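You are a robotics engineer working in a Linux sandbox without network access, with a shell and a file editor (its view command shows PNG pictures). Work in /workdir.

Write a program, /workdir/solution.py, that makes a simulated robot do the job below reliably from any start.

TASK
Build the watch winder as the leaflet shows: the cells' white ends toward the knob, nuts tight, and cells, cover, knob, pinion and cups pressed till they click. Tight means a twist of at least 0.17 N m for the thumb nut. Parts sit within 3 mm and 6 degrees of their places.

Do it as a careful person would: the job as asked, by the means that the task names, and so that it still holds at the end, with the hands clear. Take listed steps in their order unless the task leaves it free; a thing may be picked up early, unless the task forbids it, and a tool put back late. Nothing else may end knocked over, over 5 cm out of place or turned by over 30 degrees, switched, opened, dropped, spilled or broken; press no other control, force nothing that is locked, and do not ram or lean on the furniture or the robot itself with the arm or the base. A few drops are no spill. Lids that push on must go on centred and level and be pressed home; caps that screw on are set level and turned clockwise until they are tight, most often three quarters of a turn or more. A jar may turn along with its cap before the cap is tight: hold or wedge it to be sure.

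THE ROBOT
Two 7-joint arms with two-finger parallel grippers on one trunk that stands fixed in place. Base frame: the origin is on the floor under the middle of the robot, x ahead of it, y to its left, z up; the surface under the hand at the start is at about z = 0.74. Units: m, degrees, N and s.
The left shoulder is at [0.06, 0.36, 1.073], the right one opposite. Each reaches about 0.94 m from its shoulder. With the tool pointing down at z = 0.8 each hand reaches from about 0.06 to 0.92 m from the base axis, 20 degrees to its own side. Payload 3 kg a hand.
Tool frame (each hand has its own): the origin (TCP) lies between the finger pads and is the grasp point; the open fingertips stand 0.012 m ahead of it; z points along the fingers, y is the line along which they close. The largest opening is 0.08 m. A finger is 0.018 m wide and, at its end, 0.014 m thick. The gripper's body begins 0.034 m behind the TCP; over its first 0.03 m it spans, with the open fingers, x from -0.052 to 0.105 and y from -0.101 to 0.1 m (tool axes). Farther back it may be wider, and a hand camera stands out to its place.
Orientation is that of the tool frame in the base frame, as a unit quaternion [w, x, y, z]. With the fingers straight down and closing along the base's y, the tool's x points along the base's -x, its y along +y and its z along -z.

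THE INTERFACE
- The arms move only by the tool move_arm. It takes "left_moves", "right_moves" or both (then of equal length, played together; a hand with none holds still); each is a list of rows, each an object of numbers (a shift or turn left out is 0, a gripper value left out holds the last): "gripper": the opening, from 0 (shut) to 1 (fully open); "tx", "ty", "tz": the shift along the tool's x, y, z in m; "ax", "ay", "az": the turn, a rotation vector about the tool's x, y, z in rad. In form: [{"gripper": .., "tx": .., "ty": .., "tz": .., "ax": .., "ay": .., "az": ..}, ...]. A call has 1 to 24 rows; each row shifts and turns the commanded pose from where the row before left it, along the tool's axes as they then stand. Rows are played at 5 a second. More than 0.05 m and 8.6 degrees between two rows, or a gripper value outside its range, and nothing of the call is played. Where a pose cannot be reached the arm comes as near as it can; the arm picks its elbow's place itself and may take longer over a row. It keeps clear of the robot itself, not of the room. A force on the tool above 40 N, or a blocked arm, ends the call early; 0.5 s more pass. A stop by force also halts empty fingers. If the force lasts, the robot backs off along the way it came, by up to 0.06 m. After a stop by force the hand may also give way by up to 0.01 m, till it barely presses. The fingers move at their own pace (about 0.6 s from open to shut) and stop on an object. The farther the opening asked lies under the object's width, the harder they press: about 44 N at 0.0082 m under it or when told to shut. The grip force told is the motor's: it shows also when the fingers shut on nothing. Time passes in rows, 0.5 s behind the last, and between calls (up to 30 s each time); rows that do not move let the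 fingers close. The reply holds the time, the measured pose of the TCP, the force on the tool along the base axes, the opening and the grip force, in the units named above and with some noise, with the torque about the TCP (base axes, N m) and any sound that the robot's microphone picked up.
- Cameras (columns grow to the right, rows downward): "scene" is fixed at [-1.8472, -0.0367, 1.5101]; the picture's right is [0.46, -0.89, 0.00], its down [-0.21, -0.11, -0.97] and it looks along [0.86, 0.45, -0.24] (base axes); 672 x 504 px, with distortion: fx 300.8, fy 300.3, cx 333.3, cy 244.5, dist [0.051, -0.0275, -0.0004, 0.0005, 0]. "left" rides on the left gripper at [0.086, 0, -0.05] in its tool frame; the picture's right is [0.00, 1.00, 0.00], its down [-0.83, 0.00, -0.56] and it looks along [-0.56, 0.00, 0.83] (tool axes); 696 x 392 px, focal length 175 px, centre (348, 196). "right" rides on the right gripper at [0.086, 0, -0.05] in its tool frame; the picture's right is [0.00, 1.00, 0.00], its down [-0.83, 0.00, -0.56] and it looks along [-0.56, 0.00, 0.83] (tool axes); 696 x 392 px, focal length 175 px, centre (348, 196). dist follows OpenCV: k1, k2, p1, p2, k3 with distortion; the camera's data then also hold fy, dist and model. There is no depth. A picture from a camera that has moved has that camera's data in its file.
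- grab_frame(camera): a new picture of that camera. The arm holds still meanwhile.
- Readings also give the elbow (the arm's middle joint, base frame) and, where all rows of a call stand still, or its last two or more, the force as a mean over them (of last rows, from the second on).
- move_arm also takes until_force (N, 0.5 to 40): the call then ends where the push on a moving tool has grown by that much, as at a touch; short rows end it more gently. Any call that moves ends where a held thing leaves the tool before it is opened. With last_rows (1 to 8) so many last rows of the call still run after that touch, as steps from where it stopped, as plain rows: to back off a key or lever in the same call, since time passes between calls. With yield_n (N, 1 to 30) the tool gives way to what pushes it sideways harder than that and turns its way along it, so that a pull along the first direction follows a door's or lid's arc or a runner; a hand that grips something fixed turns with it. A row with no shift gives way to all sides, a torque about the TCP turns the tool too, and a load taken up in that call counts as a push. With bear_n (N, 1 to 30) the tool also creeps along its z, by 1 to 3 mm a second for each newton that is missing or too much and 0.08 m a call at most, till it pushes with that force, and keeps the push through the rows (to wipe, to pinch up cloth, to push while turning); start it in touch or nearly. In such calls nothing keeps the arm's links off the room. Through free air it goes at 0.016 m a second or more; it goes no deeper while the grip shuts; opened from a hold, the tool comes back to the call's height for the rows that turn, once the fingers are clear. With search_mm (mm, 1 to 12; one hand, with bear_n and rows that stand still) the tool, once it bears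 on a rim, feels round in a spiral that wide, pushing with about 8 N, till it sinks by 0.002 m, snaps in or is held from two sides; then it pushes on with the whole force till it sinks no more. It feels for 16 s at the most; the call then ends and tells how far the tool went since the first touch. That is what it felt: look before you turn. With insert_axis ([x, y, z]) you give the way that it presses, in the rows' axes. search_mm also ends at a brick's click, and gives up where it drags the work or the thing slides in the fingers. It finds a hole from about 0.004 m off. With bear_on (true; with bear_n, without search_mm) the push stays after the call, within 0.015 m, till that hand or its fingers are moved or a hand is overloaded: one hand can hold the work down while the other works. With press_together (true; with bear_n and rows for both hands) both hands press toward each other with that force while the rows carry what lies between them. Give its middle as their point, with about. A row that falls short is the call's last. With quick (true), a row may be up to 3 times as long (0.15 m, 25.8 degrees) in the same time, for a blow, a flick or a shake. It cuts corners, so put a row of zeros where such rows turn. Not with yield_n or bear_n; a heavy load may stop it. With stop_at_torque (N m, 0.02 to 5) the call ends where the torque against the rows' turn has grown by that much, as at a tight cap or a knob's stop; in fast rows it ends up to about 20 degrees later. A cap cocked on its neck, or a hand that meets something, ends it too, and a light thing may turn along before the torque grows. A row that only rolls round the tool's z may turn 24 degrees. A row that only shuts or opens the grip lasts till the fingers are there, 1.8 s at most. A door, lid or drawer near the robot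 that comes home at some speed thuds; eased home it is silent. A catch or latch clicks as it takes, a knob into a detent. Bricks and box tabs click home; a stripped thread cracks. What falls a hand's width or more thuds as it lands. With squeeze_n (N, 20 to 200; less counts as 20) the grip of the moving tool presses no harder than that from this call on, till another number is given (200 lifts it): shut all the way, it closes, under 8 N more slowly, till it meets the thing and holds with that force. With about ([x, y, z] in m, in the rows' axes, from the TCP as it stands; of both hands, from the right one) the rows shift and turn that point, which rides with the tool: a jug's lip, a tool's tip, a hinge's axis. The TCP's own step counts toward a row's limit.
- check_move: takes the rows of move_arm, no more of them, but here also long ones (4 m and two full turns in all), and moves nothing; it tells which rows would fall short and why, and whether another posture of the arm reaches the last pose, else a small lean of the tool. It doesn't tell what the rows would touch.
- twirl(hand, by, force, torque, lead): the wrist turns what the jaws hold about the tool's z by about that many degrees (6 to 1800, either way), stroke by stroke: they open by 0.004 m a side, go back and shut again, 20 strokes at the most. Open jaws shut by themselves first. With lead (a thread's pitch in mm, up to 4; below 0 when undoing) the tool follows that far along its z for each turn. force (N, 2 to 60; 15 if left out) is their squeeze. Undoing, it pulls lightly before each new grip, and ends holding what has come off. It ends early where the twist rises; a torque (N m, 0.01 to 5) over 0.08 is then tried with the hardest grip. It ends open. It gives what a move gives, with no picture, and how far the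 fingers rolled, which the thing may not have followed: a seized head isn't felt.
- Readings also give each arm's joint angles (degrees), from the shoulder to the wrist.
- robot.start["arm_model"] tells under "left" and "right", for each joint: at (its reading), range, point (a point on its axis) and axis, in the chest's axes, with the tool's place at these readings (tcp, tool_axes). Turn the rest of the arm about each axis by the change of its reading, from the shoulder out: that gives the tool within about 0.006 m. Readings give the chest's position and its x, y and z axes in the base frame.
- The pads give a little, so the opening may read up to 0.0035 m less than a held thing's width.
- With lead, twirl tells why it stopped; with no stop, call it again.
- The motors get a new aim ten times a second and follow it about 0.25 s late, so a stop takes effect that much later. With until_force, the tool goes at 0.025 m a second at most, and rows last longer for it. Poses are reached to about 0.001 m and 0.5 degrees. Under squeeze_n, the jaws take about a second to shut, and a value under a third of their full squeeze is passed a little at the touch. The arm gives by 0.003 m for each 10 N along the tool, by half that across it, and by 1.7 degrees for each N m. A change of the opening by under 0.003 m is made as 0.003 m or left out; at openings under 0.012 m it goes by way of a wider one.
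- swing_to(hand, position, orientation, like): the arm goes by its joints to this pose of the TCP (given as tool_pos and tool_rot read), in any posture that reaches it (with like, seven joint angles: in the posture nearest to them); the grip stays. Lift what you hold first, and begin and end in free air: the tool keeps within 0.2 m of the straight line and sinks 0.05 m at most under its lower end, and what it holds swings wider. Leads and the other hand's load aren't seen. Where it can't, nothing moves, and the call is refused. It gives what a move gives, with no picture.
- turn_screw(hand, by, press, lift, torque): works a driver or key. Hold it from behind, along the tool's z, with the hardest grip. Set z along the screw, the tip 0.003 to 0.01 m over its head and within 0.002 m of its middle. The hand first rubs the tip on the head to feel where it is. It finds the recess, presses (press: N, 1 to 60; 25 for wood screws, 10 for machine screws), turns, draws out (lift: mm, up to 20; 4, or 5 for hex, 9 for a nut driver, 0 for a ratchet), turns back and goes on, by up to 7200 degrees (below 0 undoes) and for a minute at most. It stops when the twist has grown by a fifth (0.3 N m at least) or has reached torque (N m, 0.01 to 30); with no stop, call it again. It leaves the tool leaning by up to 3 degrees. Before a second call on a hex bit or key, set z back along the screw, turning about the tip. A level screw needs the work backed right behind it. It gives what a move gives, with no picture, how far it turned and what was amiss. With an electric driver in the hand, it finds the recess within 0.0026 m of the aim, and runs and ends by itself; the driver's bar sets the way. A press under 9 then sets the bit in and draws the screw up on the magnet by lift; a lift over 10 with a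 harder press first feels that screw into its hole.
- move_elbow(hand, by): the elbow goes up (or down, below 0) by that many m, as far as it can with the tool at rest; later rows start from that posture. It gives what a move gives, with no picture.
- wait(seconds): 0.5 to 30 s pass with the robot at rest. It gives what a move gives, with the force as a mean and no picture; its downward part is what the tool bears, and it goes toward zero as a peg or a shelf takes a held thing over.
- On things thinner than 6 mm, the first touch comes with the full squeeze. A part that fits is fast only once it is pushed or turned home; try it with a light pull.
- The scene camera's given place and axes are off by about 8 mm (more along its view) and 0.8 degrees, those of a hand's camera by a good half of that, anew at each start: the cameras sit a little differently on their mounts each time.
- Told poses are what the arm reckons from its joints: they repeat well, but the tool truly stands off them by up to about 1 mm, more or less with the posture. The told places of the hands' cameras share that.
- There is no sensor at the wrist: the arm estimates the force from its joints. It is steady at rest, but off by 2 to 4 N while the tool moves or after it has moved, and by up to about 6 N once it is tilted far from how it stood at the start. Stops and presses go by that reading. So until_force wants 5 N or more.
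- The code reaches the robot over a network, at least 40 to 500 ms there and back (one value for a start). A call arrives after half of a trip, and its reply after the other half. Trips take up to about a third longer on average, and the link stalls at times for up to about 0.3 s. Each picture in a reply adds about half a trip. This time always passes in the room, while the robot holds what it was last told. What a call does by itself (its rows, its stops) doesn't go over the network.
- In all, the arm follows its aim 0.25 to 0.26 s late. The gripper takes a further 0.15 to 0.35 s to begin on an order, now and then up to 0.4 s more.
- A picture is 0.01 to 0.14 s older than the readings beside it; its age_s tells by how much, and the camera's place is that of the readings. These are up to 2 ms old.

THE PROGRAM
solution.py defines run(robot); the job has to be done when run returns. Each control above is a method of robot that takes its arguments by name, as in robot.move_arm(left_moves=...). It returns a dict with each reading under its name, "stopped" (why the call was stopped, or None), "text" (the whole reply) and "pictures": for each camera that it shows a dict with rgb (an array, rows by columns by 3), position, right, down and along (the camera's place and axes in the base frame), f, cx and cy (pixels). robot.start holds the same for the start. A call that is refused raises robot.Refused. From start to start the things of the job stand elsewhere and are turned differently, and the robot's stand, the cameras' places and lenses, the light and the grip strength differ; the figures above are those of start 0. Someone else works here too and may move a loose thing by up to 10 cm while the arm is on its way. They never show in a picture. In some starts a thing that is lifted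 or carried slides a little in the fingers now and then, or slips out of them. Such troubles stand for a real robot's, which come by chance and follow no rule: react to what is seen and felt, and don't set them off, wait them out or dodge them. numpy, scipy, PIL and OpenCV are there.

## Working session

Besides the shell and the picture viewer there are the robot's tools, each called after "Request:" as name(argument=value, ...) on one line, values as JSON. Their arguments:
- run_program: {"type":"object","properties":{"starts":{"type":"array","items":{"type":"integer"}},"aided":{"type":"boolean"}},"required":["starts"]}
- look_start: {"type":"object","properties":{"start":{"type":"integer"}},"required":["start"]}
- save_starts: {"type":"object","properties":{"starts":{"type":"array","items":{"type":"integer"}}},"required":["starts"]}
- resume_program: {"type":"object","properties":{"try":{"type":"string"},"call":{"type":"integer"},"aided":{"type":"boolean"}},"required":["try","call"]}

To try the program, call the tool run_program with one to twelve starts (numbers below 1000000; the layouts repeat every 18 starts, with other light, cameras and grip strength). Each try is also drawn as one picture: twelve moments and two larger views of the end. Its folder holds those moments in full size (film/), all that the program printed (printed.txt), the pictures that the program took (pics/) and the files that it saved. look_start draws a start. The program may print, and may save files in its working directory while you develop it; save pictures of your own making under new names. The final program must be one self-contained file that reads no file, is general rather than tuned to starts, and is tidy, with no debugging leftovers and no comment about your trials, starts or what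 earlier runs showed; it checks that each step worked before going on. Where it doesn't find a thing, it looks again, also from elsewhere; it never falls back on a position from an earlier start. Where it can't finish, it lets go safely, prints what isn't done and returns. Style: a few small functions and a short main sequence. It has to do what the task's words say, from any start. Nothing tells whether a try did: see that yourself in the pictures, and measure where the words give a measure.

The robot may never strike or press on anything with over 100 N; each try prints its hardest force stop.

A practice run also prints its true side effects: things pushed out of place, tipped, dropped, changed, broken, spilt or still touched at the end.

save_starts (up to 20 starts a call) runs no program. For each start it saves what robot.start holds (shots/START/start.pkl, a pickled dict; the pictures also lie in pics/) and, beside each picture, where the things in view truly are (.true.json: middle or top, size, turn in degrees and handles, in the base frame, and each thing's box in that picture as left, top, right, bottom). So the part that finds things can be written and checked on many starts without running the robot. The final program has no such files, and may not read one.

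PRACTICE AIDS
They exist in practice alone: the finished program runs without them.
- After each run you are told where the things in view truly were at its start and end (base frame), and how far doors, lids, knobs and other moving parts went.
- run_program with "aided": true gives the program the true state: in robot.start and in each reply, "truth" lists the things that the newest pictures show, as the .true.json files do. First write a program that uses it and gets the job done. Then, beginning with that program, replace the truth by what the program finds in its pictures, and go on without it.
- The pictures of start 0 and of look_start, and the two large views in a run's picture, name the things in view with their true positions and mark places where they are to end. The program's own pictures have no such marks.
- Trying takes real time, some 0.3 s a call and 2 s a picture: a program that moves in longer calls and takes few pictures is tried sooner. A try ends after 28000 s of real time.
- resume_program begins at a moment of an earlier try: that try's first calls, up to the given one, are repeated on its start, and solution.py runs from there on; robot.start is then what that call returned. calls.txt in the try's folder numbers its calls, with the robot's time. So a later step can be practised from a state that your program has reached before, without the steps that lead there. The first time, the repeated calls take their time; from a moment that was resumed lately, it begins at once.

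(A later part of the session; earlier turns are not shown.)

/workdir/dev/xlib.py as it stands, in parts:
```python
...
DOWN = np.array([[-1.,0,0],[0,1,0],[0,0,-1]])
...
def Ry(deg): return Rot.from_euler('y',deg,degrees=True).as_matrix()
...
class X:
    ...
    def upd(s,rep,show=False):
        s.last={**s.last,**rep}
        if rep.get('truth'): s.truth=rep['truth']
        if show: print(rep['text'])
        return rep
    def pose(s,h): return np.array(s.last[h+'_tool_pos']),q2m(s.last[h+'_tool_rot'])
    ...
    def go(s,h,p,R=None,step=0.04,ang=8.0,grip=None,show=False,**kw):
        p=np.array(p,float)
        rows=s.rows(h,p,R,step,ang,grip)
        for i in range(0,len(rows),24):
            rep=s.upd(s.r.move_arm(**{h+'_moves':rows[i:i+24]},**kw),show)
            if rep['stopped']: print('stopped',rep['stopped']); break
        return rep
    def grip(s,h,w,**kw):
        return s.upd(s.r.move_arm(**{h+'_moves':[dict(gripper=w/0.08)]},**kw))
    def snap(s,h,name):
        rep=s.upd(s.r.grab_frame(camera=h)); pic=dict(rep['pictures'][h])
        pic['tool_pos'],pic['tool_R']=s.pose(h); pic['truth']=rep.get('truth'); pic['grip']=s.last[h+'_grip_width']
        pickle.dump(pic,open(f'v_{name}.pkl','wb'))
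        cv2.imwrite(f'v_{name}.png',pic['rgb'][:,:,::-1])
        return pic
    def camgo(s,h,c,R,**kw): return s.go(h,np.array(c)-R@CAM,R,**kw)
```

View /workdir/pics/a.png

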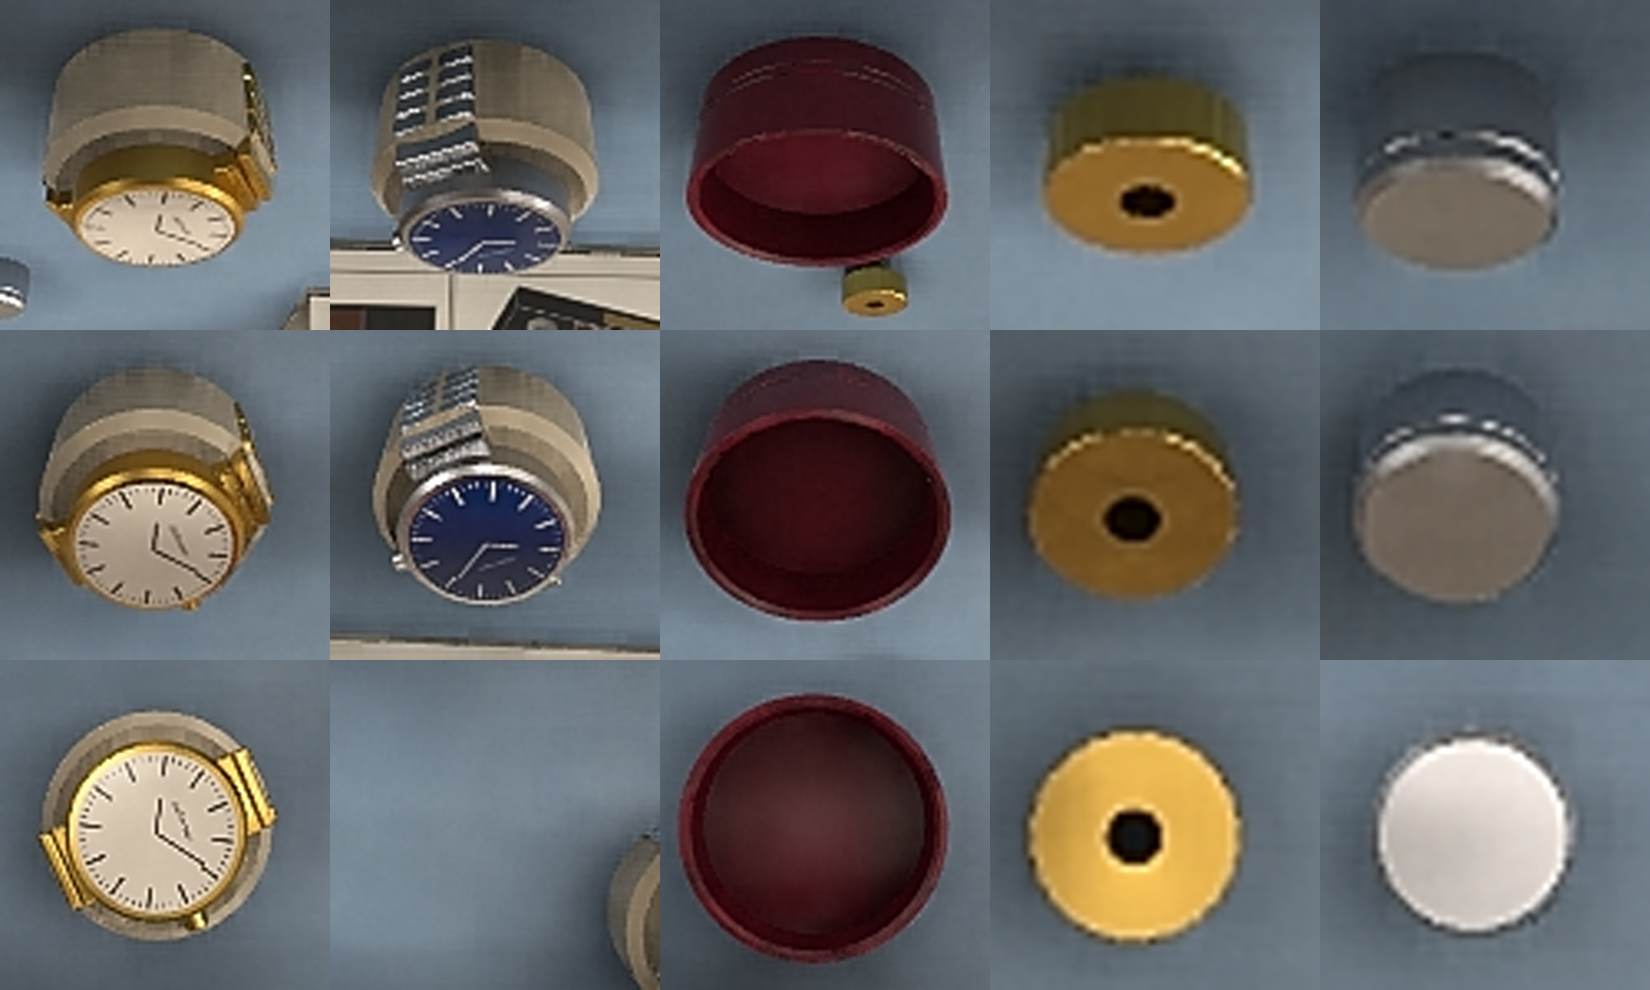

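View /workdir/pics/b.png

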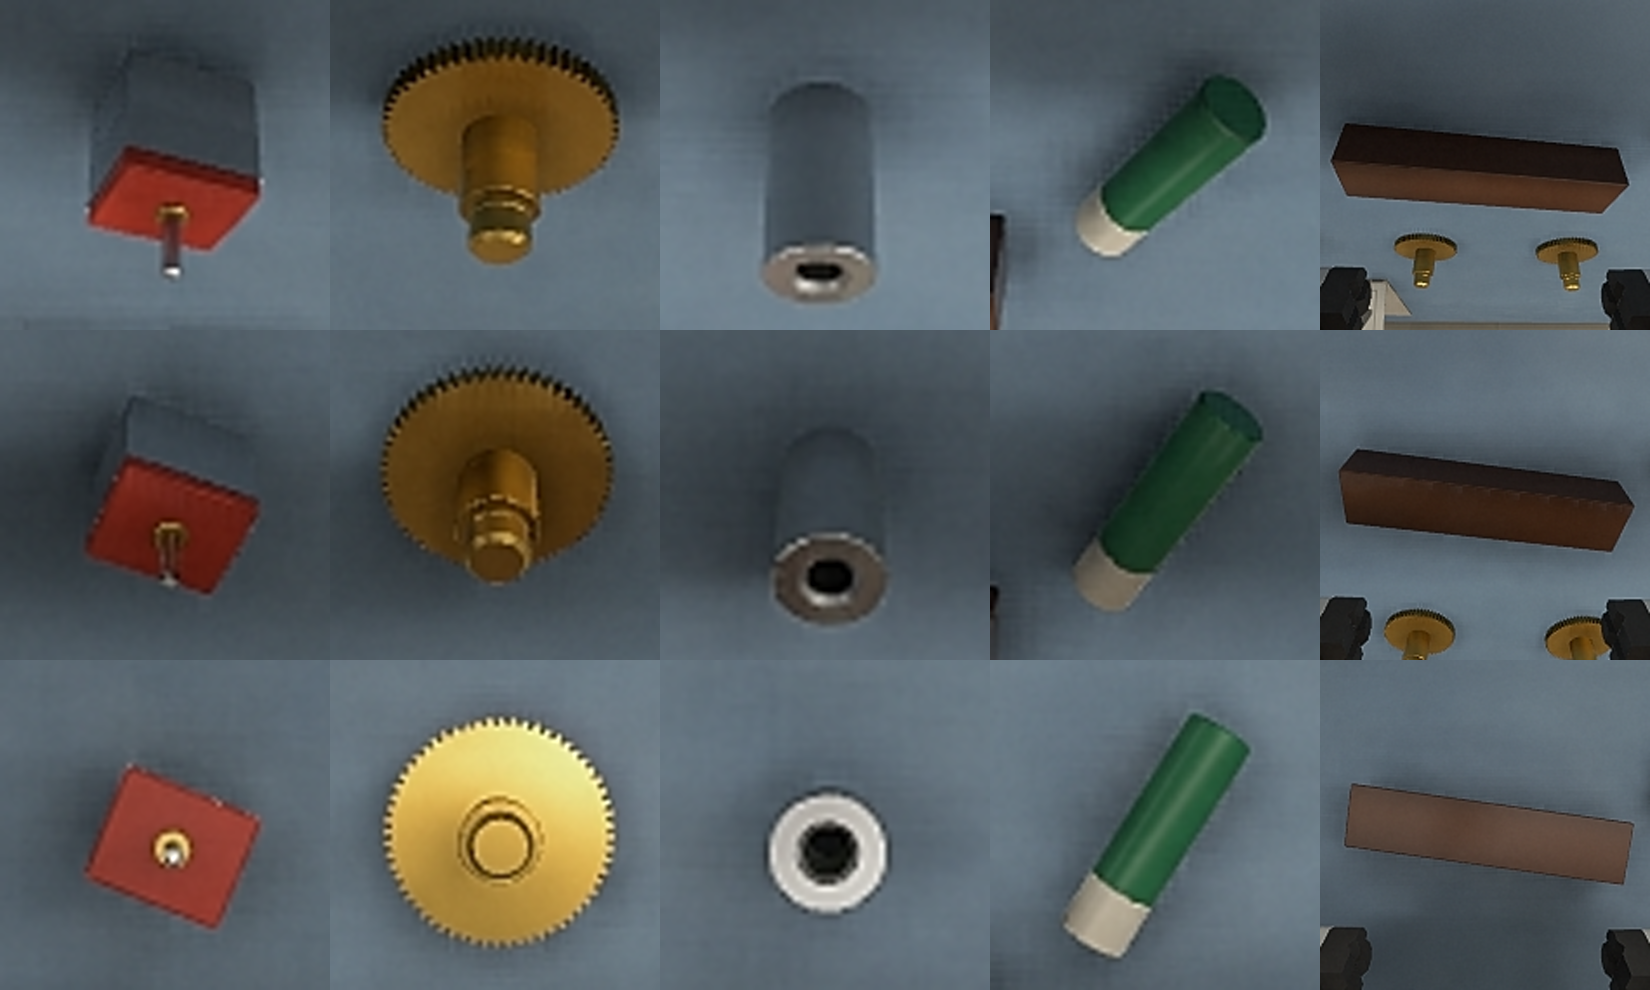

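```bash
cd /workdir/runs/003_start16; python3 - <<'EOF'
import pickle,glob,numpy as np
np.set_printoptions(precision=4,suppress=True,linewidth=200)
for f in sorted(glob.glob('v_*.pkl'))[:24]:
    p=pickle.load(open(f,'rb')); R=p['tool_R']
    print(f[2:-4].ljust(16),R.T@(p['position']-p['tool_pos']),R.T@p['right'],R.T@p['along'],p['f'],p['age_s'])
for s in range(6):
    d=pickle.load(open(f'/workdir/shots/{s}/start.pkl','rb'))
    for h in ('left','right'): print(s,h,d['pictures'][h]['position']-d[h+'_tool_pos'],d['pictures'][h]['along'])
EOF
python3 -c "import torch" ; pip list 2>/dev/null | head -40; which gcc g++
```

```text
b_0              [ 0.0866  0.0013 -0.0505] [-0.0017  1.      0.001 ] [-0.5615 -0.0018  0.8274] 175.3 0.018
b_0b             [ 0.0868  0.0012 -0.0502] [-0.0036  1.     -0.0005] [-0.5627 -0.0016  0.8267] 175.3 0.041
b_0c             [ 0.0867  0.0013 -0.0504] [-0.002   1.      0.0024] [-0.5619 -0.003   0.8272] 175.3 0.028
b_0n             [ 0.0864  0.0012 -0.0495] [-0.0027  1.      0.0011] [-0.5637 -0.0024  0.8261] 175.3 0.034
b_45             [ 0.0866  0.0012 -0.05  ] [-0.0018  1.     -0.0001] [-0.5617 -0.0009  0.8274] 175.3 0.022
b_90             [ 0.0864  0.0013 -0.0501] [-0.0031  1.      0.0016] [-0.5618 -0.0031  0.8273] 175.3 0.026
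b_c0             [ 0.087   0.001  -0.0501] [-0.0016  1.      0.0001] [-0.5646 -0.0009  0.8254] 175.3 0.017
b_c1             [ 0.0868  0.001  -0.0499] [ 0.0004  1.     -0.0003] [-0.563   0.0004  0.8265] 175.3 0.044
b_c2             [ 0.0867  0.0012 -0.05  ] [-0.0018  1.     -0.0002] [-0.5634 -0.0008  0.8262] 175.3 0.012
b_c3             [ 0.0867  0.0012 -0.05  ] [-0.0018  1.      0.0008] [-0.5619 -0.0017  0.8272] 175.3 0.036
b_c4             [ 0.0868  0.0014 -0.05  ] [ 0.0009  1.     -0.0014] [-0.563   0.0016  0.8264] 175.3 0.042
b_m45            [ 0.0866  0.0013 -0.0499] [-0.0013  1.     -0.0001] [-0.5627 -0.0007  0.8267] 175.3 0.042
b_m90            [ 0.0867  0.0008 -0.0504] [-0.001   1.     -0.0004] [-0.5612 -0.0003  0.8277] 175.3 0.029
b_top            [ 0.0866  0.0015 -0.05  ] [0.0004 1.     0.0003] [-0.5624 -0.      0.8269] 175.3 0.034
brass_bridge_a   [ 0.0866  0.0012 -0.0497] [-0.0018  1.     -0.0009] [-0.5642 -0.0003  0.8256] 175.3 0.027
brass_bridge_c   [ 0.0867  0.0012 -0.05  ] [-0.0013  1.     -0.0005] [-0.563  -0.0003  0.8265] 175.3 0.04
cell_a           [ 0.0857  0.0007 -0.0502] [-0.0012  1.      0.0002] [-0.5639 -0.0008  0.8258] 175.3 0.038
cell_b           [ 0.0861  0.0008 -0.0502] [-0.0006  1.      0.0014] [-0.5618 -0.0016  0.8273] 175.3 0.033
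cell_c           [ 0.0856  0.001  -0.0501] [-0.0012  1.     -0.0005] [-0.5634 -0.0001  0.8261] 175.3 0.035
cell_cover_a     [ 0.0856  0.0008 -0.0501] [-0.0007  1.     -0.0014] [-0.5638  0.0007  0.8259] 175.3 0.031
cell_cover_b     [ 0.0855  0.001  -0.0501] [0.0002 1.     0.0009] [-0.5623 -0.0005  0.8269] 175.3 0.046
cell_cover_c     [ 0.086   0.0008 -0.0501] [-0.002   1.     -0.0003] [-0.5651 -0.001   0.8249] 175.3 0.038
gold_watch_a     [ 0.0868  0.001  -0.0499] [-0.0015  1.      0.0008] [-0.5638 -0.0015  0.826 ] 175.3 0.033
gold_watch_b     [ 0.0868  0.0013 -0.0496] [-0.0014  1.      0.0012] [-0.5631 -0.0018  0.8263] 175.3 0.028
0 left [-0.0855  0.001   0.0502] [ 0.5629 -0.0007 -0.8265]
0 right [-0.0867  0.0012  0.05  ] [ 0.5631 -0.0012 -0.8263]
1 left [-0.0855  0.0006  0.0503] [ 0.5627 -0.001  -0.8267]
1 right [-0.0867  0.0011  0.0501] [ 0.5623 -0.0018 -0.827 ]
2 left [-0.0855  0.001   0.0504] [ 0.5626 -0.001  -0.8268]
2 right [-0.0868  0.0013  0.0496] [ 0.5625 -0.0014 -0.8268]
3 left [-0.0856  0.0008  0.0504] [ 0.5616 -0.     -0.8274]
3 right [-0.0867  0.0013  0.0499] [ 0.5622 -0.0001 -0.827 ]
4 left [-0.0856  0.0008  0.0503] [ 0.5633 -0.0004 -0.8263]
4 right [-0.0866  0.0012  0.0499] [ 0.562  -0.0003 -0.8271]
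5 left [-0.0857  0.001   0.0501] [ 0.562  -0.0012 -0.8271]
5 right [-0.0869  0.0012  0.05  ] [ 0.5626 -0.0018 -0.8268]Traceback (most recent call last):
  File "<string>", line 1, in <module>
    import torch
ModuleNotFoundError: No module named 'torch'
which: no gcc in (/usr/local/sbin:/usr/local/bin:/usr/sbin:/usr/bin:/sbin:/bin)
which: no g++ in (/usr/local/sbin:/usr/local/bin:/usr/sbin:/usr/bin:/sbin:/bin)
```

View /workdir/runs/003_start16/film.png

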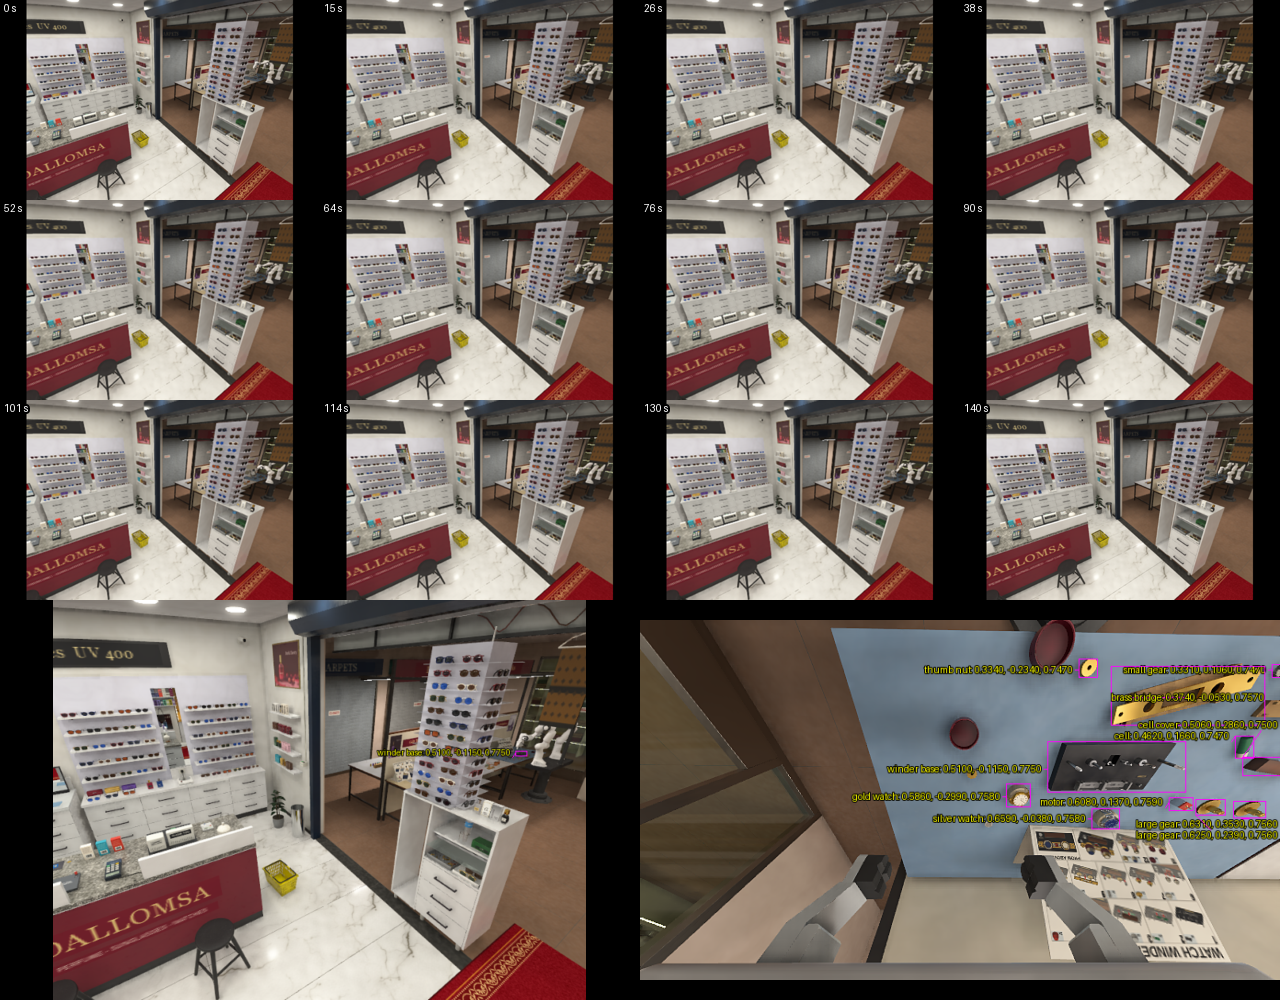

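```bash
cd /workdir/dev; cat > efit.py <<'EOF'
import numpy as np, cv2, pickle
from scipy.spatial.transform import Rotation as Rot
from scipy.optimize import least_squares
from scipy.ndimage import map_coordinates
np.set_printoptions(precision=4,suppress=True,linewidth=200)
def Rz(a): c,s=np.cos(a),np.sin(a); return np.array([[c,-s,0],[s,c,0],[0,0,1]])
class V:
    def __init__(s,pic):
        if isinstance(pic,str): pic=pickle.load(open(pic,'rb'))
        s.pic=pic; s.rgb=pic['rgb']; s.img=s.rgb.astype(np.float32)
        s.p=np.array(pic['position']); A=np.stack([pic['right'],pic['down'],pic['along']],1)
        u,_,vt=np.linalg.svd(A); s.A=u@vt; s.f=pic['f']; s.c=np.array([pic['cx'],pic['cy']])
        s.cal=np.zeros(8)
    def frame(s,cal=None):
        cal=s.cal if cal is None else cal
        return s.p+s.A@cal[:3], s.A@Rot.from_rotvec(cal[3:6]).as_matrix(), s.f*(1+cal[6]), cal[7]
    def proj(s,P,cal=None):
        p,A,f,k=s.frame(cal); q=(P-p)@A; n=q[...,:2]/q[...,2:]
        return n*(1+k*(n**2).sum(-1,keepdims=True))*f+s.c-0.5
    def ray(s,uv):
        p,A,f,k=s.frame(); n=(np.array(uv,float)+0.5-s.c)/f
        return p,np.concatenate([n,np.ones(n.shape[:-1]+(1,))],-1)@A.T
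    def hit(s,uv,z):
        p,d=s.ray(uv); return p+d*((z-p[2])/d[...,2])[...,None]
    def samp(s,uv):
        return np.stack([map_coordinates(s.img[...,c],[uv[...,1],uv[...,0]],order=1,mode='nearest') for c in range(3)],-1)
    def edges(s,P,T,R=4,thr=6):
        uv=s.proj(P); t=s.proj(P+T*1e-4)-uv; t/=np.linalg.norm(t,axis=1,keepdims=True); n=np.stack([t[:,1],-t[:,0]],1)
        o=np.arange(-R-1,R+1.01,0.25)
        prof=sum(s.samp(uv[:,None]+n[:,None]*o[None,:,None]+t[:,None]*k) for k in (-1,0,1))/3
        g=np.linalg.norm(prof[:,6:]-prof[:,:-6],axis=2); oo=o[3:-3]
        from scipy.ndimage import gaussian_filter1d
        g=gaussian_filter1d(g,1.5,axis=1)
        i=np.clip((g*np.exp(-0.5*(oo/(R*1.0))**2)).argmax(1),1,len(oo)-2); k=np.arange(len(P))
        for _ in range(3): i=np.clip(i+(g[k,i+1]>g[k,i]).astype(int)-(g[k,i-1]>g[k,i]).astype(int),1,len(oo)-2)
        a,b,c=g[k,i-1],g[k,i],g[k,i+1]; d=np.clip(0.5*(a-c)/np.minimum(a-2*b+c,-1e-6),-1,1)
        ok=(b>thr)&(uv[:,0]>3)&(uv[:,0]<692)&(uv[:,1]>3)&(uv[:,1]<350)
        ok&=~((uv[:,1]>250)&(abs(uv[:,0]-348)>60)&(abs(uv[:,0]-348)<(uv[:,1]-250)*1.0+105))
        return uv+n*(oo[i]+d*0.25)[:,None],n,ok
def line(a,b,n): 
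    a,b=np.array(a,float),np.array(b,float); t=np.linspace(0,1,n)[:,None]; return a+(b-a)*t,np.tile((b-a)/np.linalg.norm(b-a),(n,1))
def circle(c,r,n=32):
    a=np.arange(n)*2*np.pi/n; return np.array(c)+r*np.stack([np.cos(a),np.sin(a),0*a],1),np.stack([-np.sin(a),np.cos(a),0*a],1)
def draw(v,curves,box=None,k=4,col=(0,255,0)):
    if box is None:
        uv=v.proj(np.vstack(curves)); box=(max(0,int(uv[:,0].min())-8),max(0,int(uv[:,1].min())-8),min(696,int(uv[:,0].max())+9),min(392,int(uv[:,1].max())+9))
    im=cv2.resize(v.rgb[box[1]:box[3],box[0]:box[2],::-1],None,fx=k,fy=k,interpolation=cv2.INTER_CUBIC)
    for P in curves:
        for q in (v.proj(P)-box[:2]+0.5)*k-0.5: cv2.circle(im,(int(q[0]*16),int(q[1]*16)),10,col,-1,cv2.LINE_AA,4)
    return im
EOF
cat > cal1.py <<'EOF'
from efit import *
D='/workdir/runs/003_start16/v_'
names=['b_top','b_0','b_0n','b_45','b_90','b_m45','b_m90','b_0b','b_c0','b_c1','b_c2','b_c3','b_c4','b_0c']
vs=[V(D+n+'.pkl') for n in names]
def model(q,v):
    x,y,a,L,W,zt,zb=q[:7]; R=Rz(a); C=np.array([[1,1],[-1,1],[-1,-1],[1,-1]])*[L/2,W/2]
    Ps,Ts=[],[]; cam=R.T@(v.p-[x,y,0])
    for i in range(4):
        A,B=C[i],C[(i+1)%4]; out=np.array([B[1]-A[1],A[0]-B[0]]); front=(cam[:2]-A)@out>0
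        P,T=line([*A,zb if front else zt],[*B,zb if front else zt],42 if i%2==0 else 22); Ps.append(P[1:-1]);Ts.append(T[1:-1])
    return np.vstack(Ps)@R.T+[x,y,0],np.vstack(Ts)@R.T
for free in ([0,1,2,3,4,5,6,7,8,9,10,11,12],[0,1,2,3,4,5,6,7,8,9,10,11,12,13,14,15],[0,1,2,5,7,8,9,10,11,12,15]):
  q=np.array([0.51,-0.115,np.radians(92),0.224,0.11,0.757,0.74]+[0]*9,float)
  for R in (8,5,3,2):
    obs=[]
    for v in vs: v.cal=q[7:15].copy(); obs.append(v.edges(*model(q,v),R,thr=15))
    def res(z,each=False):
        qq=q.copy(); qq[free]=z
        r=[(((v.proj(model(qq,v)[0],qq[7:15])-o[0])*o[1]).sum(1)+qq[15])[o[2]] for v,o in zip(vs,obs)]
        return r if each else np.concatenate(r)
    sol=least_squares(res,q[free],loss='cauchy',f_scale=0.1*R,x_scale=0.001); q[free]=sol.x
  print(q[:7],np.degrees(q[2]),q[7:10]*1000,np.degrees(q[10:13]),q[13:]); print([round(float(np.median(abs(r))),2) for r in res(sol.x,True)])
np.save('cal16r.npy',q)
EOF
python3 cal1.py
```

```text
[ 0.5096 -0.1146  1.5989  0.2236  0.1098  0.7609  0.7431] 91.61017539626138 [ 0.1961 -0.1735  3.5329] [-0.1598  0.4427 -0.4515] [0. 0. 0.]
[0.23, 0.13, 0.13, 0.13, 0.11, 0.18, 0.08, 0.17, 0.14, 0.14, 0.17, 0.17, 0.22, 0.14]
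[ 0.5096 -0.1146  1.5989  0.2232  0.1093  0.7608  0.7431] 91.6085922775575 [ 0.2231 -0.1818  4.5224] [-0.1594  0.4375 -0.4523] [-0.0067  0.0002 -0.2865]
[0.24, 0.15, 0.11, 0.15, 0.1, 0.17, 0.08, 0.17, 0.17, 0.13, 0.18, 0.17, 0.22, 0.15]
[ 0.5097 -0.1146  1.6009  0.224   0.11    0.7599  0.74  ] 91.7230822834696 [-0.0143 -0.4827  4.473 ] [-0.0486  0.5051 -0.558 ] [0.     0.     0.2888]
[0.81, 0.26, 0.2, 0.17, 0.16, 0.17, 0.13, 0.19, 0.18, 0.14, 0.16, 0.48, 0.23, 0.11]
```

```bash
cd /workdir/dev; sed -i 's/^for free in .*/for free in ([0,1,2,3,4,5,6,7,8,9,10,11,12],):/' cal1.py; python3 cal1.py; cat > tri.py <<'EOF'
from efit import *
D='/workdir/runs/003_start16/v_'
q=np.load('cal16r.npy')
def load(n):
    v=V(D+n+'.pkl'); v.cal=q[7:15]; return v
B=Rz(q[2]); O=np.array([q[0],q[1],0.74])
def W(P): return np.asarray(P)@B.T+O
def L(P): return (np.asarray(P)-O)@B
def rect(v,z,box,res=0.0001):
    xs=np.arange(box[0],box[1],res); ys=np.arange(box[3],box[2],-res)
    X,Y=np.meshgrid(xs,ys); uv=v.proj(W(np.stack([X,Y,X*0+z],-1))).astype(np.float32)
    return cv2.remap(v.rgb[...,::-1],uv[...,0],uv[...,1],cv2.INTER_CUBIC)
if __name__=='__main__':
    def tri(obs):
        A=np.zeros((3,3));b=np.zeros(3)
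        for n,uv in obs:
            p,d=load(n).ray(uv); d/=np.linalg.norm(d); M=np.eye(3)-np.outer(d,d); A+=M;b+=M@p
        return L(np.linalg.solve(A,b))*1000
    t=lambda u,v:('b_top',(190+(u+.5)/4-.5,110+(v+.5)/4-.5)); n=lambda u,v:('b_0n',(190+(u+.5)/4-.5,100+(v-720+.5)/4-.5))
    for name,a,b in [('postL',(35,241),(72,1172)),('postR',(1194,215),(1160,1157)),('axL',(335,244),(344,1136)),('axR',(900,233),(887,1128)),('shL',(379,257),(380,1072)),('shR',(857,248),(856,1067)),('smL',(533,250),(530,1096)),('smR',(706,247),(704,1093)),('knob',(1007,505),(940,1240)),('pock',(573,209),(572,992)),('pock',(668,315),(662,1083)),('div',(611,472),(611,1226)),('div',(640,568),(635,1283)),('endL',(352,478),(395,1232)),('endR',(896,467),(853,1222)),('clip',(394,487),(428,1222)),('clip',(854,556),(808,1272))]:
        print(name,tri([t(*a),n(*b)]))
EOF
python3 tri.py
```

```text
[ 0.5096 -0.1146  1.5989  0.2236  0.1098  0.7609  0.7431] 91.61017539626138 [ 0.1961 -0.1735  3.5329] [-0.1598  0.4427 -0.4515] [0. 0. 0.]
[0.23, 0.13, 0.13, 0.13, 0.11, 0.18, 0.08, 0.17, 0.14, 0.14, 0.17, 0.17, 0.22, 0.14]
postL [-98.4226  19.857   67.1369]
postR [98.0267 20.1416 68.7108]
axL [-51.9983  19.8014  57.4277]
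axR [52.4083 19.6954 57.8143]
shL [-51.7815  20.0503  34.4417]
shR [52.2011 19.8381 35.4514]
smL [-17.4356  19.6589  44.4109]
smR [18.2829 19.565  44.276 ]
knob [ 85.8678 -37.9305  31.2357]
pock [-10.0486  32.1149  21.1049]
pock [11.2478  6.6318 19.987 ]
div [ -2.5384 -27.9585  33.9465]
div [  3.3737 -49.0057  34.54  ]
endL [-58.3496 -27.7681  35.0373]
endR [ 60.1873 -28.3637  33.6287]
clip [-52.0052 -31.4344  27.6574]
clip [ 51.1367 -48.2223  32.3431]
```

```bash
cd /workdir/dev; cat > r1.py <<'EOF'
from tri import *
def grid(im,box,res,step=0.005):
    im=im.copy()
    for x in np.arange(np.ceil(box[0]/step)*step,box[1],step):
        u=int(round((x-box[0])/res)); cv2.line(im,(u,0),(u,8),(0,255,255),1); im[::6,min(u,im.shape[1]-1)]=(0,255,255)
        if round(x*1000)%10==0: cv2.putText(im,str(round(x*1000)),(u+2,20),0,0.4,(0,255,255))
    for y in np.arange(np.ceil(box[2]/step)*step,box[3],step):
        v=int(round((box[3]-y)/res)); im[min(v,im.shape[0]-1),::6]=(0,255,255)
        if round(y*1000)%10==0: cv2.putText(im,str(round(y*1000)),(2,v-2),0,0.4,(0,255,255))
    return im
if __name__=='__main__':
    box=(-0.068,0.1,-0.058,-0.018); out=[]
    vs=[load(n) for n in ['b_top','b_0n','b_45','b_90','b_m45','b_m90','b_c3','b_c4']]
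    for z in (0.023,0.031,0.035):
        im=np.mean([rect(v,z,box) for v in vs],0).clip(0,255).astype(np.uint8)
        out.append(grid(cv2.convertScaleAbs(im,alpha=1.5),box,0.0001))
    cv2.imwrite('../pics/a.png',np.vstack(out))
EOF
python3 r1.py
```

```text
(no output)
```

View /workdir/pics/a.png

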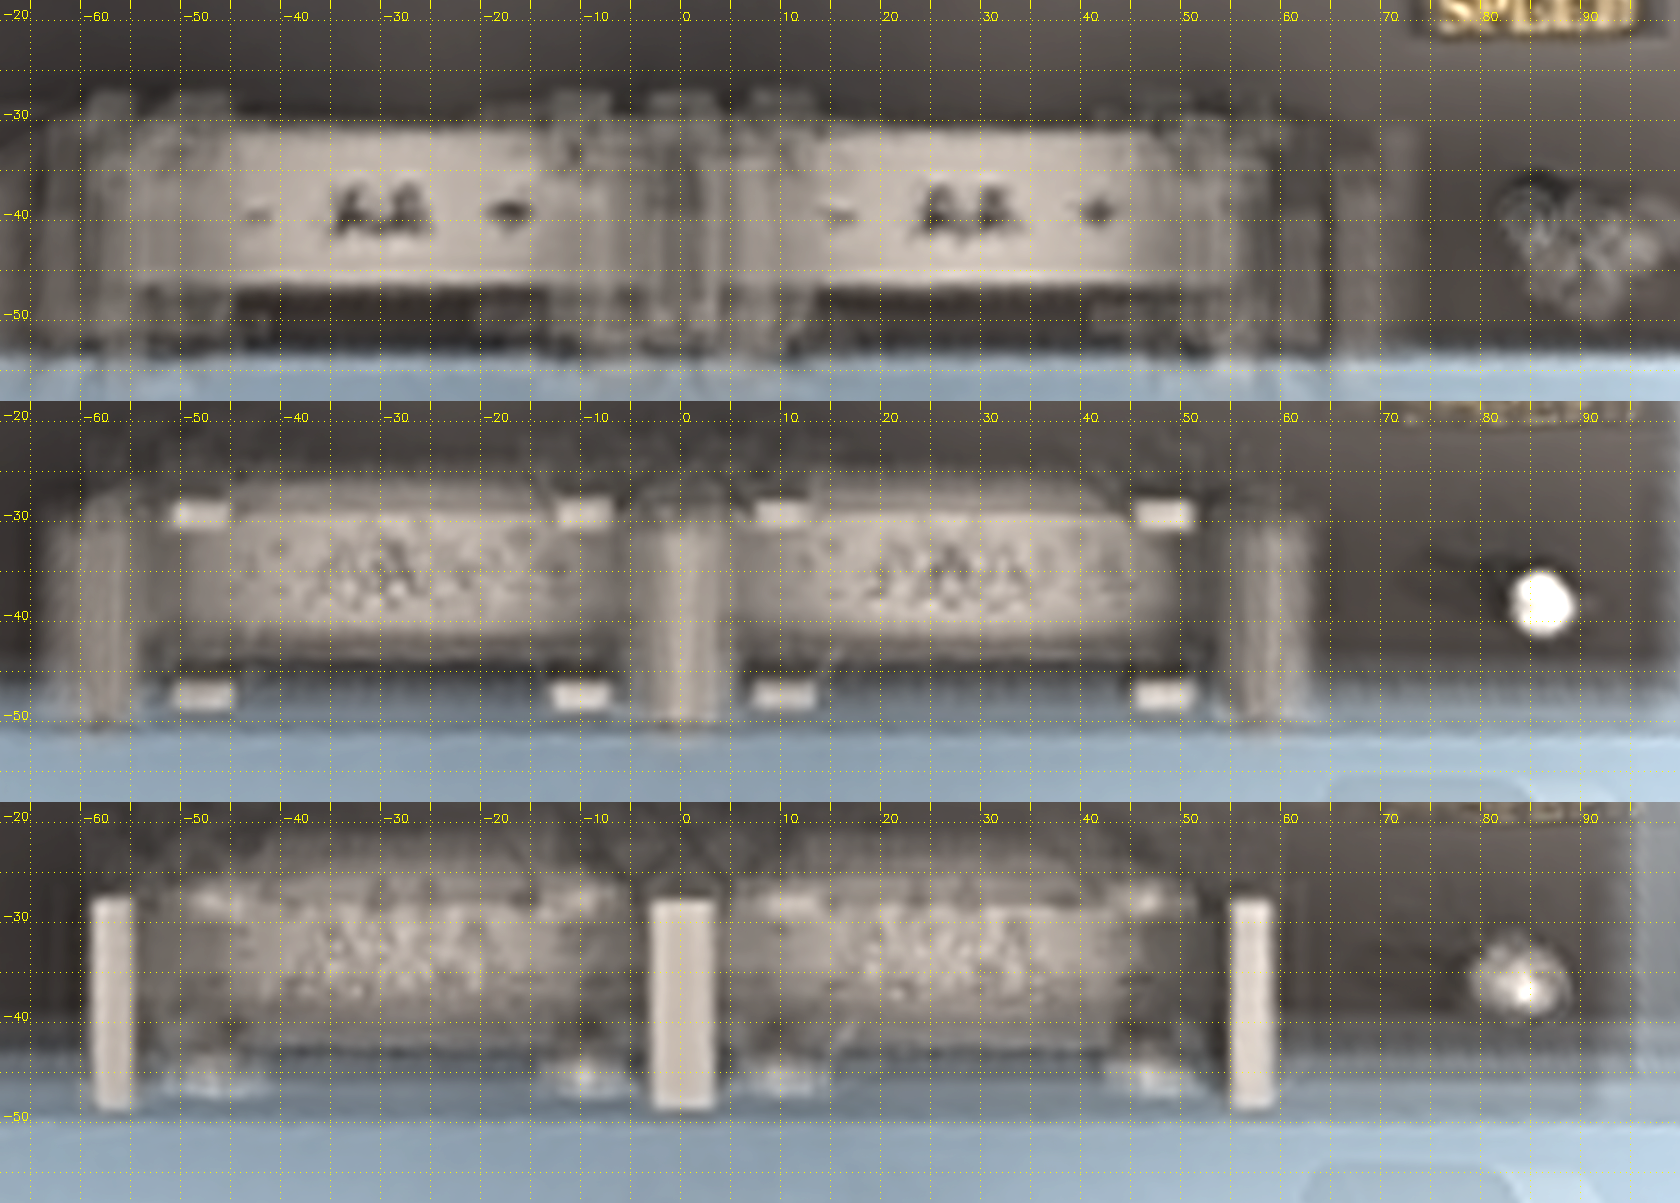

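```bash
cd /workdir/dev; cat > maps.py <<'EOF'
from efit import *
res=0.003; xs=np.arange(1.05,0.25,-res); ys=np.arange(0.6,-0.65,-res)
Y,X=np.meshgrid(ys,xs); ims=[]
for s in range(18):
    d=pickle.load(open(f'/workdir/shots/{s}/start.pkl','rb')); out=np.zeros(X.shape+(3,),np.uint8); best=np.full(X.shape,9.)
    for h in ('left','right'):
        v=V(d['pictures'][h]); uv=v.proj(np.stack([X,Y,X*0+0.75],-1)).astype(np.float32)
        im=cv2.remap(v.rgb[...,::-1],uv[...,0],uv[...,1],cv2.INTER_LINEAR)
        cost=np.hypot(X-v.p[0],Y-v.p[1])+5*((uv[...,0]<0)|(uv[...,0]>695)|(uv[...,1]<0))+2*((uv[...,1]>246)&(abs(uv[...,0]-348)>62)&(abs(uv[...,0]-348)<(uv[...,1]-250)+112))
        m=cost<best; out[m]=im[m]; best[m]=cost[m]
    for sy,col in ((0.36,(0,255,0)),(-0.36,(0,0,255))):
        cv2.circle(out,(int((0.6-sy)/res),int((1.05-0.06)/res)),int(0.795/res),col,1,cv2.LINE_AA)
    cv2.putText(out,str(s),(5,20),0,0.7,(0,255,255),2); ims.append(out)
ims+= [ims[0]*0]*2
cv2.imwrite('../pics/a.png',np.vstack([np.hstack(ims[i:i+4]) for i in range(0,20,4)]))
EOF
python3 maps.py
```

```text
(no output)
```

View /workdir/pics/a.png

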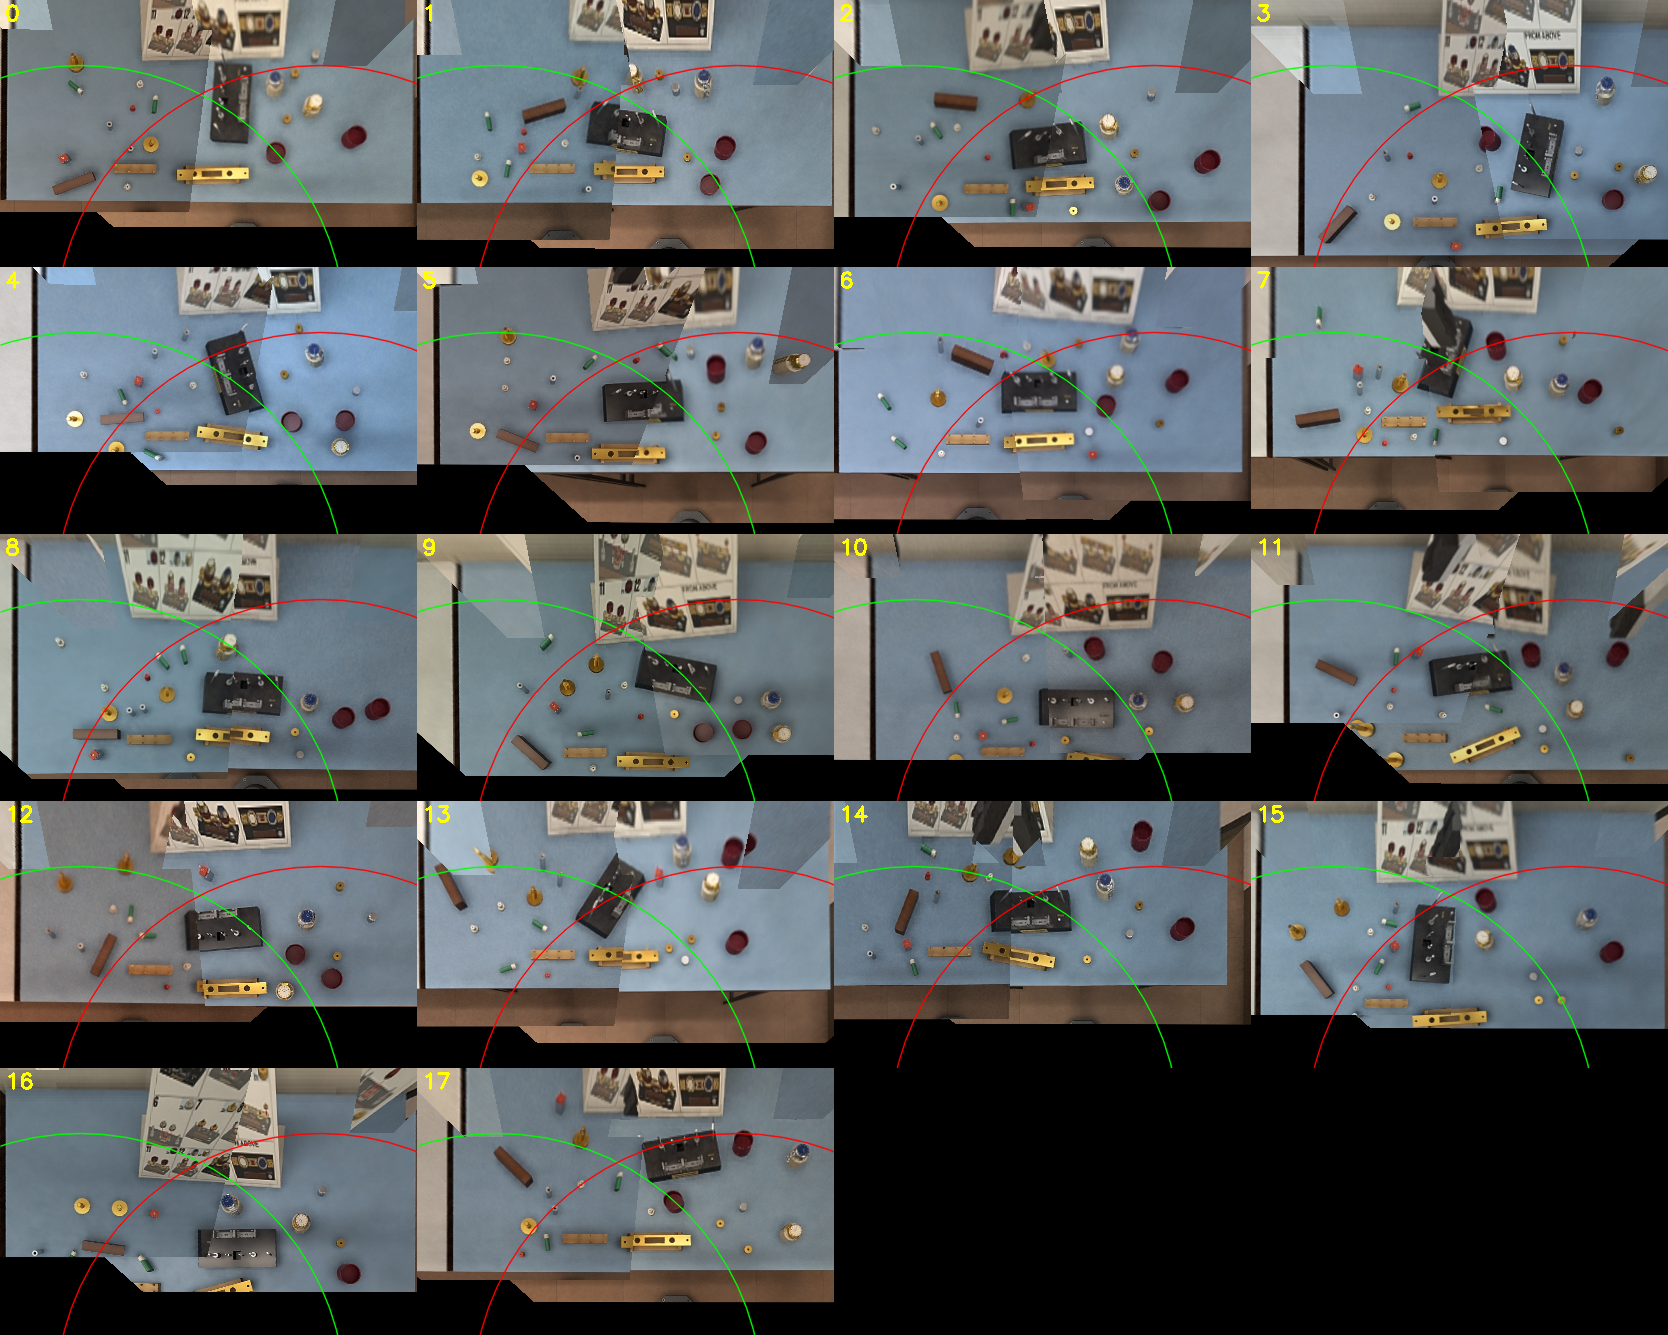

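```bash
cd /workdir/dev; cat > t3.py <<'EOF'
def run(robot):
    np.set_printoptions(precision=2,suppress=True,linewidth=200)
    x=X(robot)
    def P(tag,h='right',ref=0): 
        p,R=x.pose(h); print(tag,(p-ref)*1000,np.degrees(Rot.from_matrix(R@DOWN.T).as_rotvec()),x.last[h+'_contact_force'],x.last[h+'_grip_width'],x.last['clock'],x.last['stopped'])
    def mv(h='right',kw={},**row): return x.upd(robot.move_arm(**{h+'_moves':[row]},**kw))
    g=np.array([0.55,-0.5,0.80])
    x.go('right',g+[0,0,0.1],DOWN);x.go('right',g,DOWN); P('go',ref=g)
    for i in range(3): x.upd(robot.wait(seconds=0.5)); P('wait',ref=g)
    for i in range(3): mv(tx=0); P('zero',ref=g)
    for i in range(6): mv(tx=-0.0003); P('+x.3',ref=g)
    for i in range(4): mv(ty=0.0005); P('+y.5',ref=g)
    for i in range(4): mv(ty=-0.0005); P('-y.5',ref=g)
    for i in range(3): x.go('right',g,DOWN); P('go',ref=g)
    x.grip('right',0); P('shut',ref=g)
    x.go('right',[0.55,-0.5,0.76],DOWN)
    rep=x.go('right',[0.55,-0.5,0.74],DOWN,step=0.002,until_force=6); P('touch'); print(rep['text'])
    x.upd(robot.wait(seconds=1)); P('wait')
    mv(tz=0); P('zero')
    for i in range(4): mv(tz=0.001); P('down1')
    for i in range(8): mv(tz=-0.001); P('up1')
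    x.go('right',[0.55,-0.5,0.9],DOWN,grip=1)
    # look at the right hand from the left
    x.go('right',[0.5,-0.15,0.92],DOWN)
    R=Rz(-90)@Ry(-50)@DOWN
    x.camgo('left',[0.5,0.15,0.96],R); x.snap('left','hand_a')
    x.go('right',[0.5,-0.15,0.92],Rz(90)@DOWN); x.snap('left','hand_b')
    x.grip('right',0.02); x.snap('left','hand_c')
    x.camgo('left',[0.5,0.15,0.90],R); x.snap('left','hand_d')
    x.go('left',[0.45,0.4,1.0],DOWN)
    # base lift by the divider
    a=91.61; O=np.array([0.5096,-0.1146,0.74]); B=Rz(a)
    t=O+B@[0,-0.038,0.035]
    R=Rz(a+90-180)@DOWN
    x.go('right',t+[0,0,0.06],R,grip=0.2); x.go('right',t,R,step=0.01); P('at')
    x.upd(robot.wait(seconds=1)); P('wait')
    x.grip('right',0); P('grip'); print(x.last['right_grasp_force'])
    x.go('right',t+[0,0,0.015],R,step=0.003); P('lift'); x.upd(robot.wait(seconds=1),True); x.snap('right','lift')
    R2=Rz(-35)@R
    x.go('right',t+[-0.0,0.06,0.015],R2,step=0.01,ang=4); x.upd(robot.wait(seconds=1)); P('moved');x.snap('right','lift2')
    x.go('right',t+[-0.0,0.06,0.0],R2,step=0.003); P('down'); x.grip('right',0.016); x.go('right',t+[0,0.06,0.1],R2); x.snap('right','after')
    print([t for t in x.truth if 'base' in t['name']])
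EOF
cat xlib.py t3.py > ../solution.py
```

```text
(no output)
```

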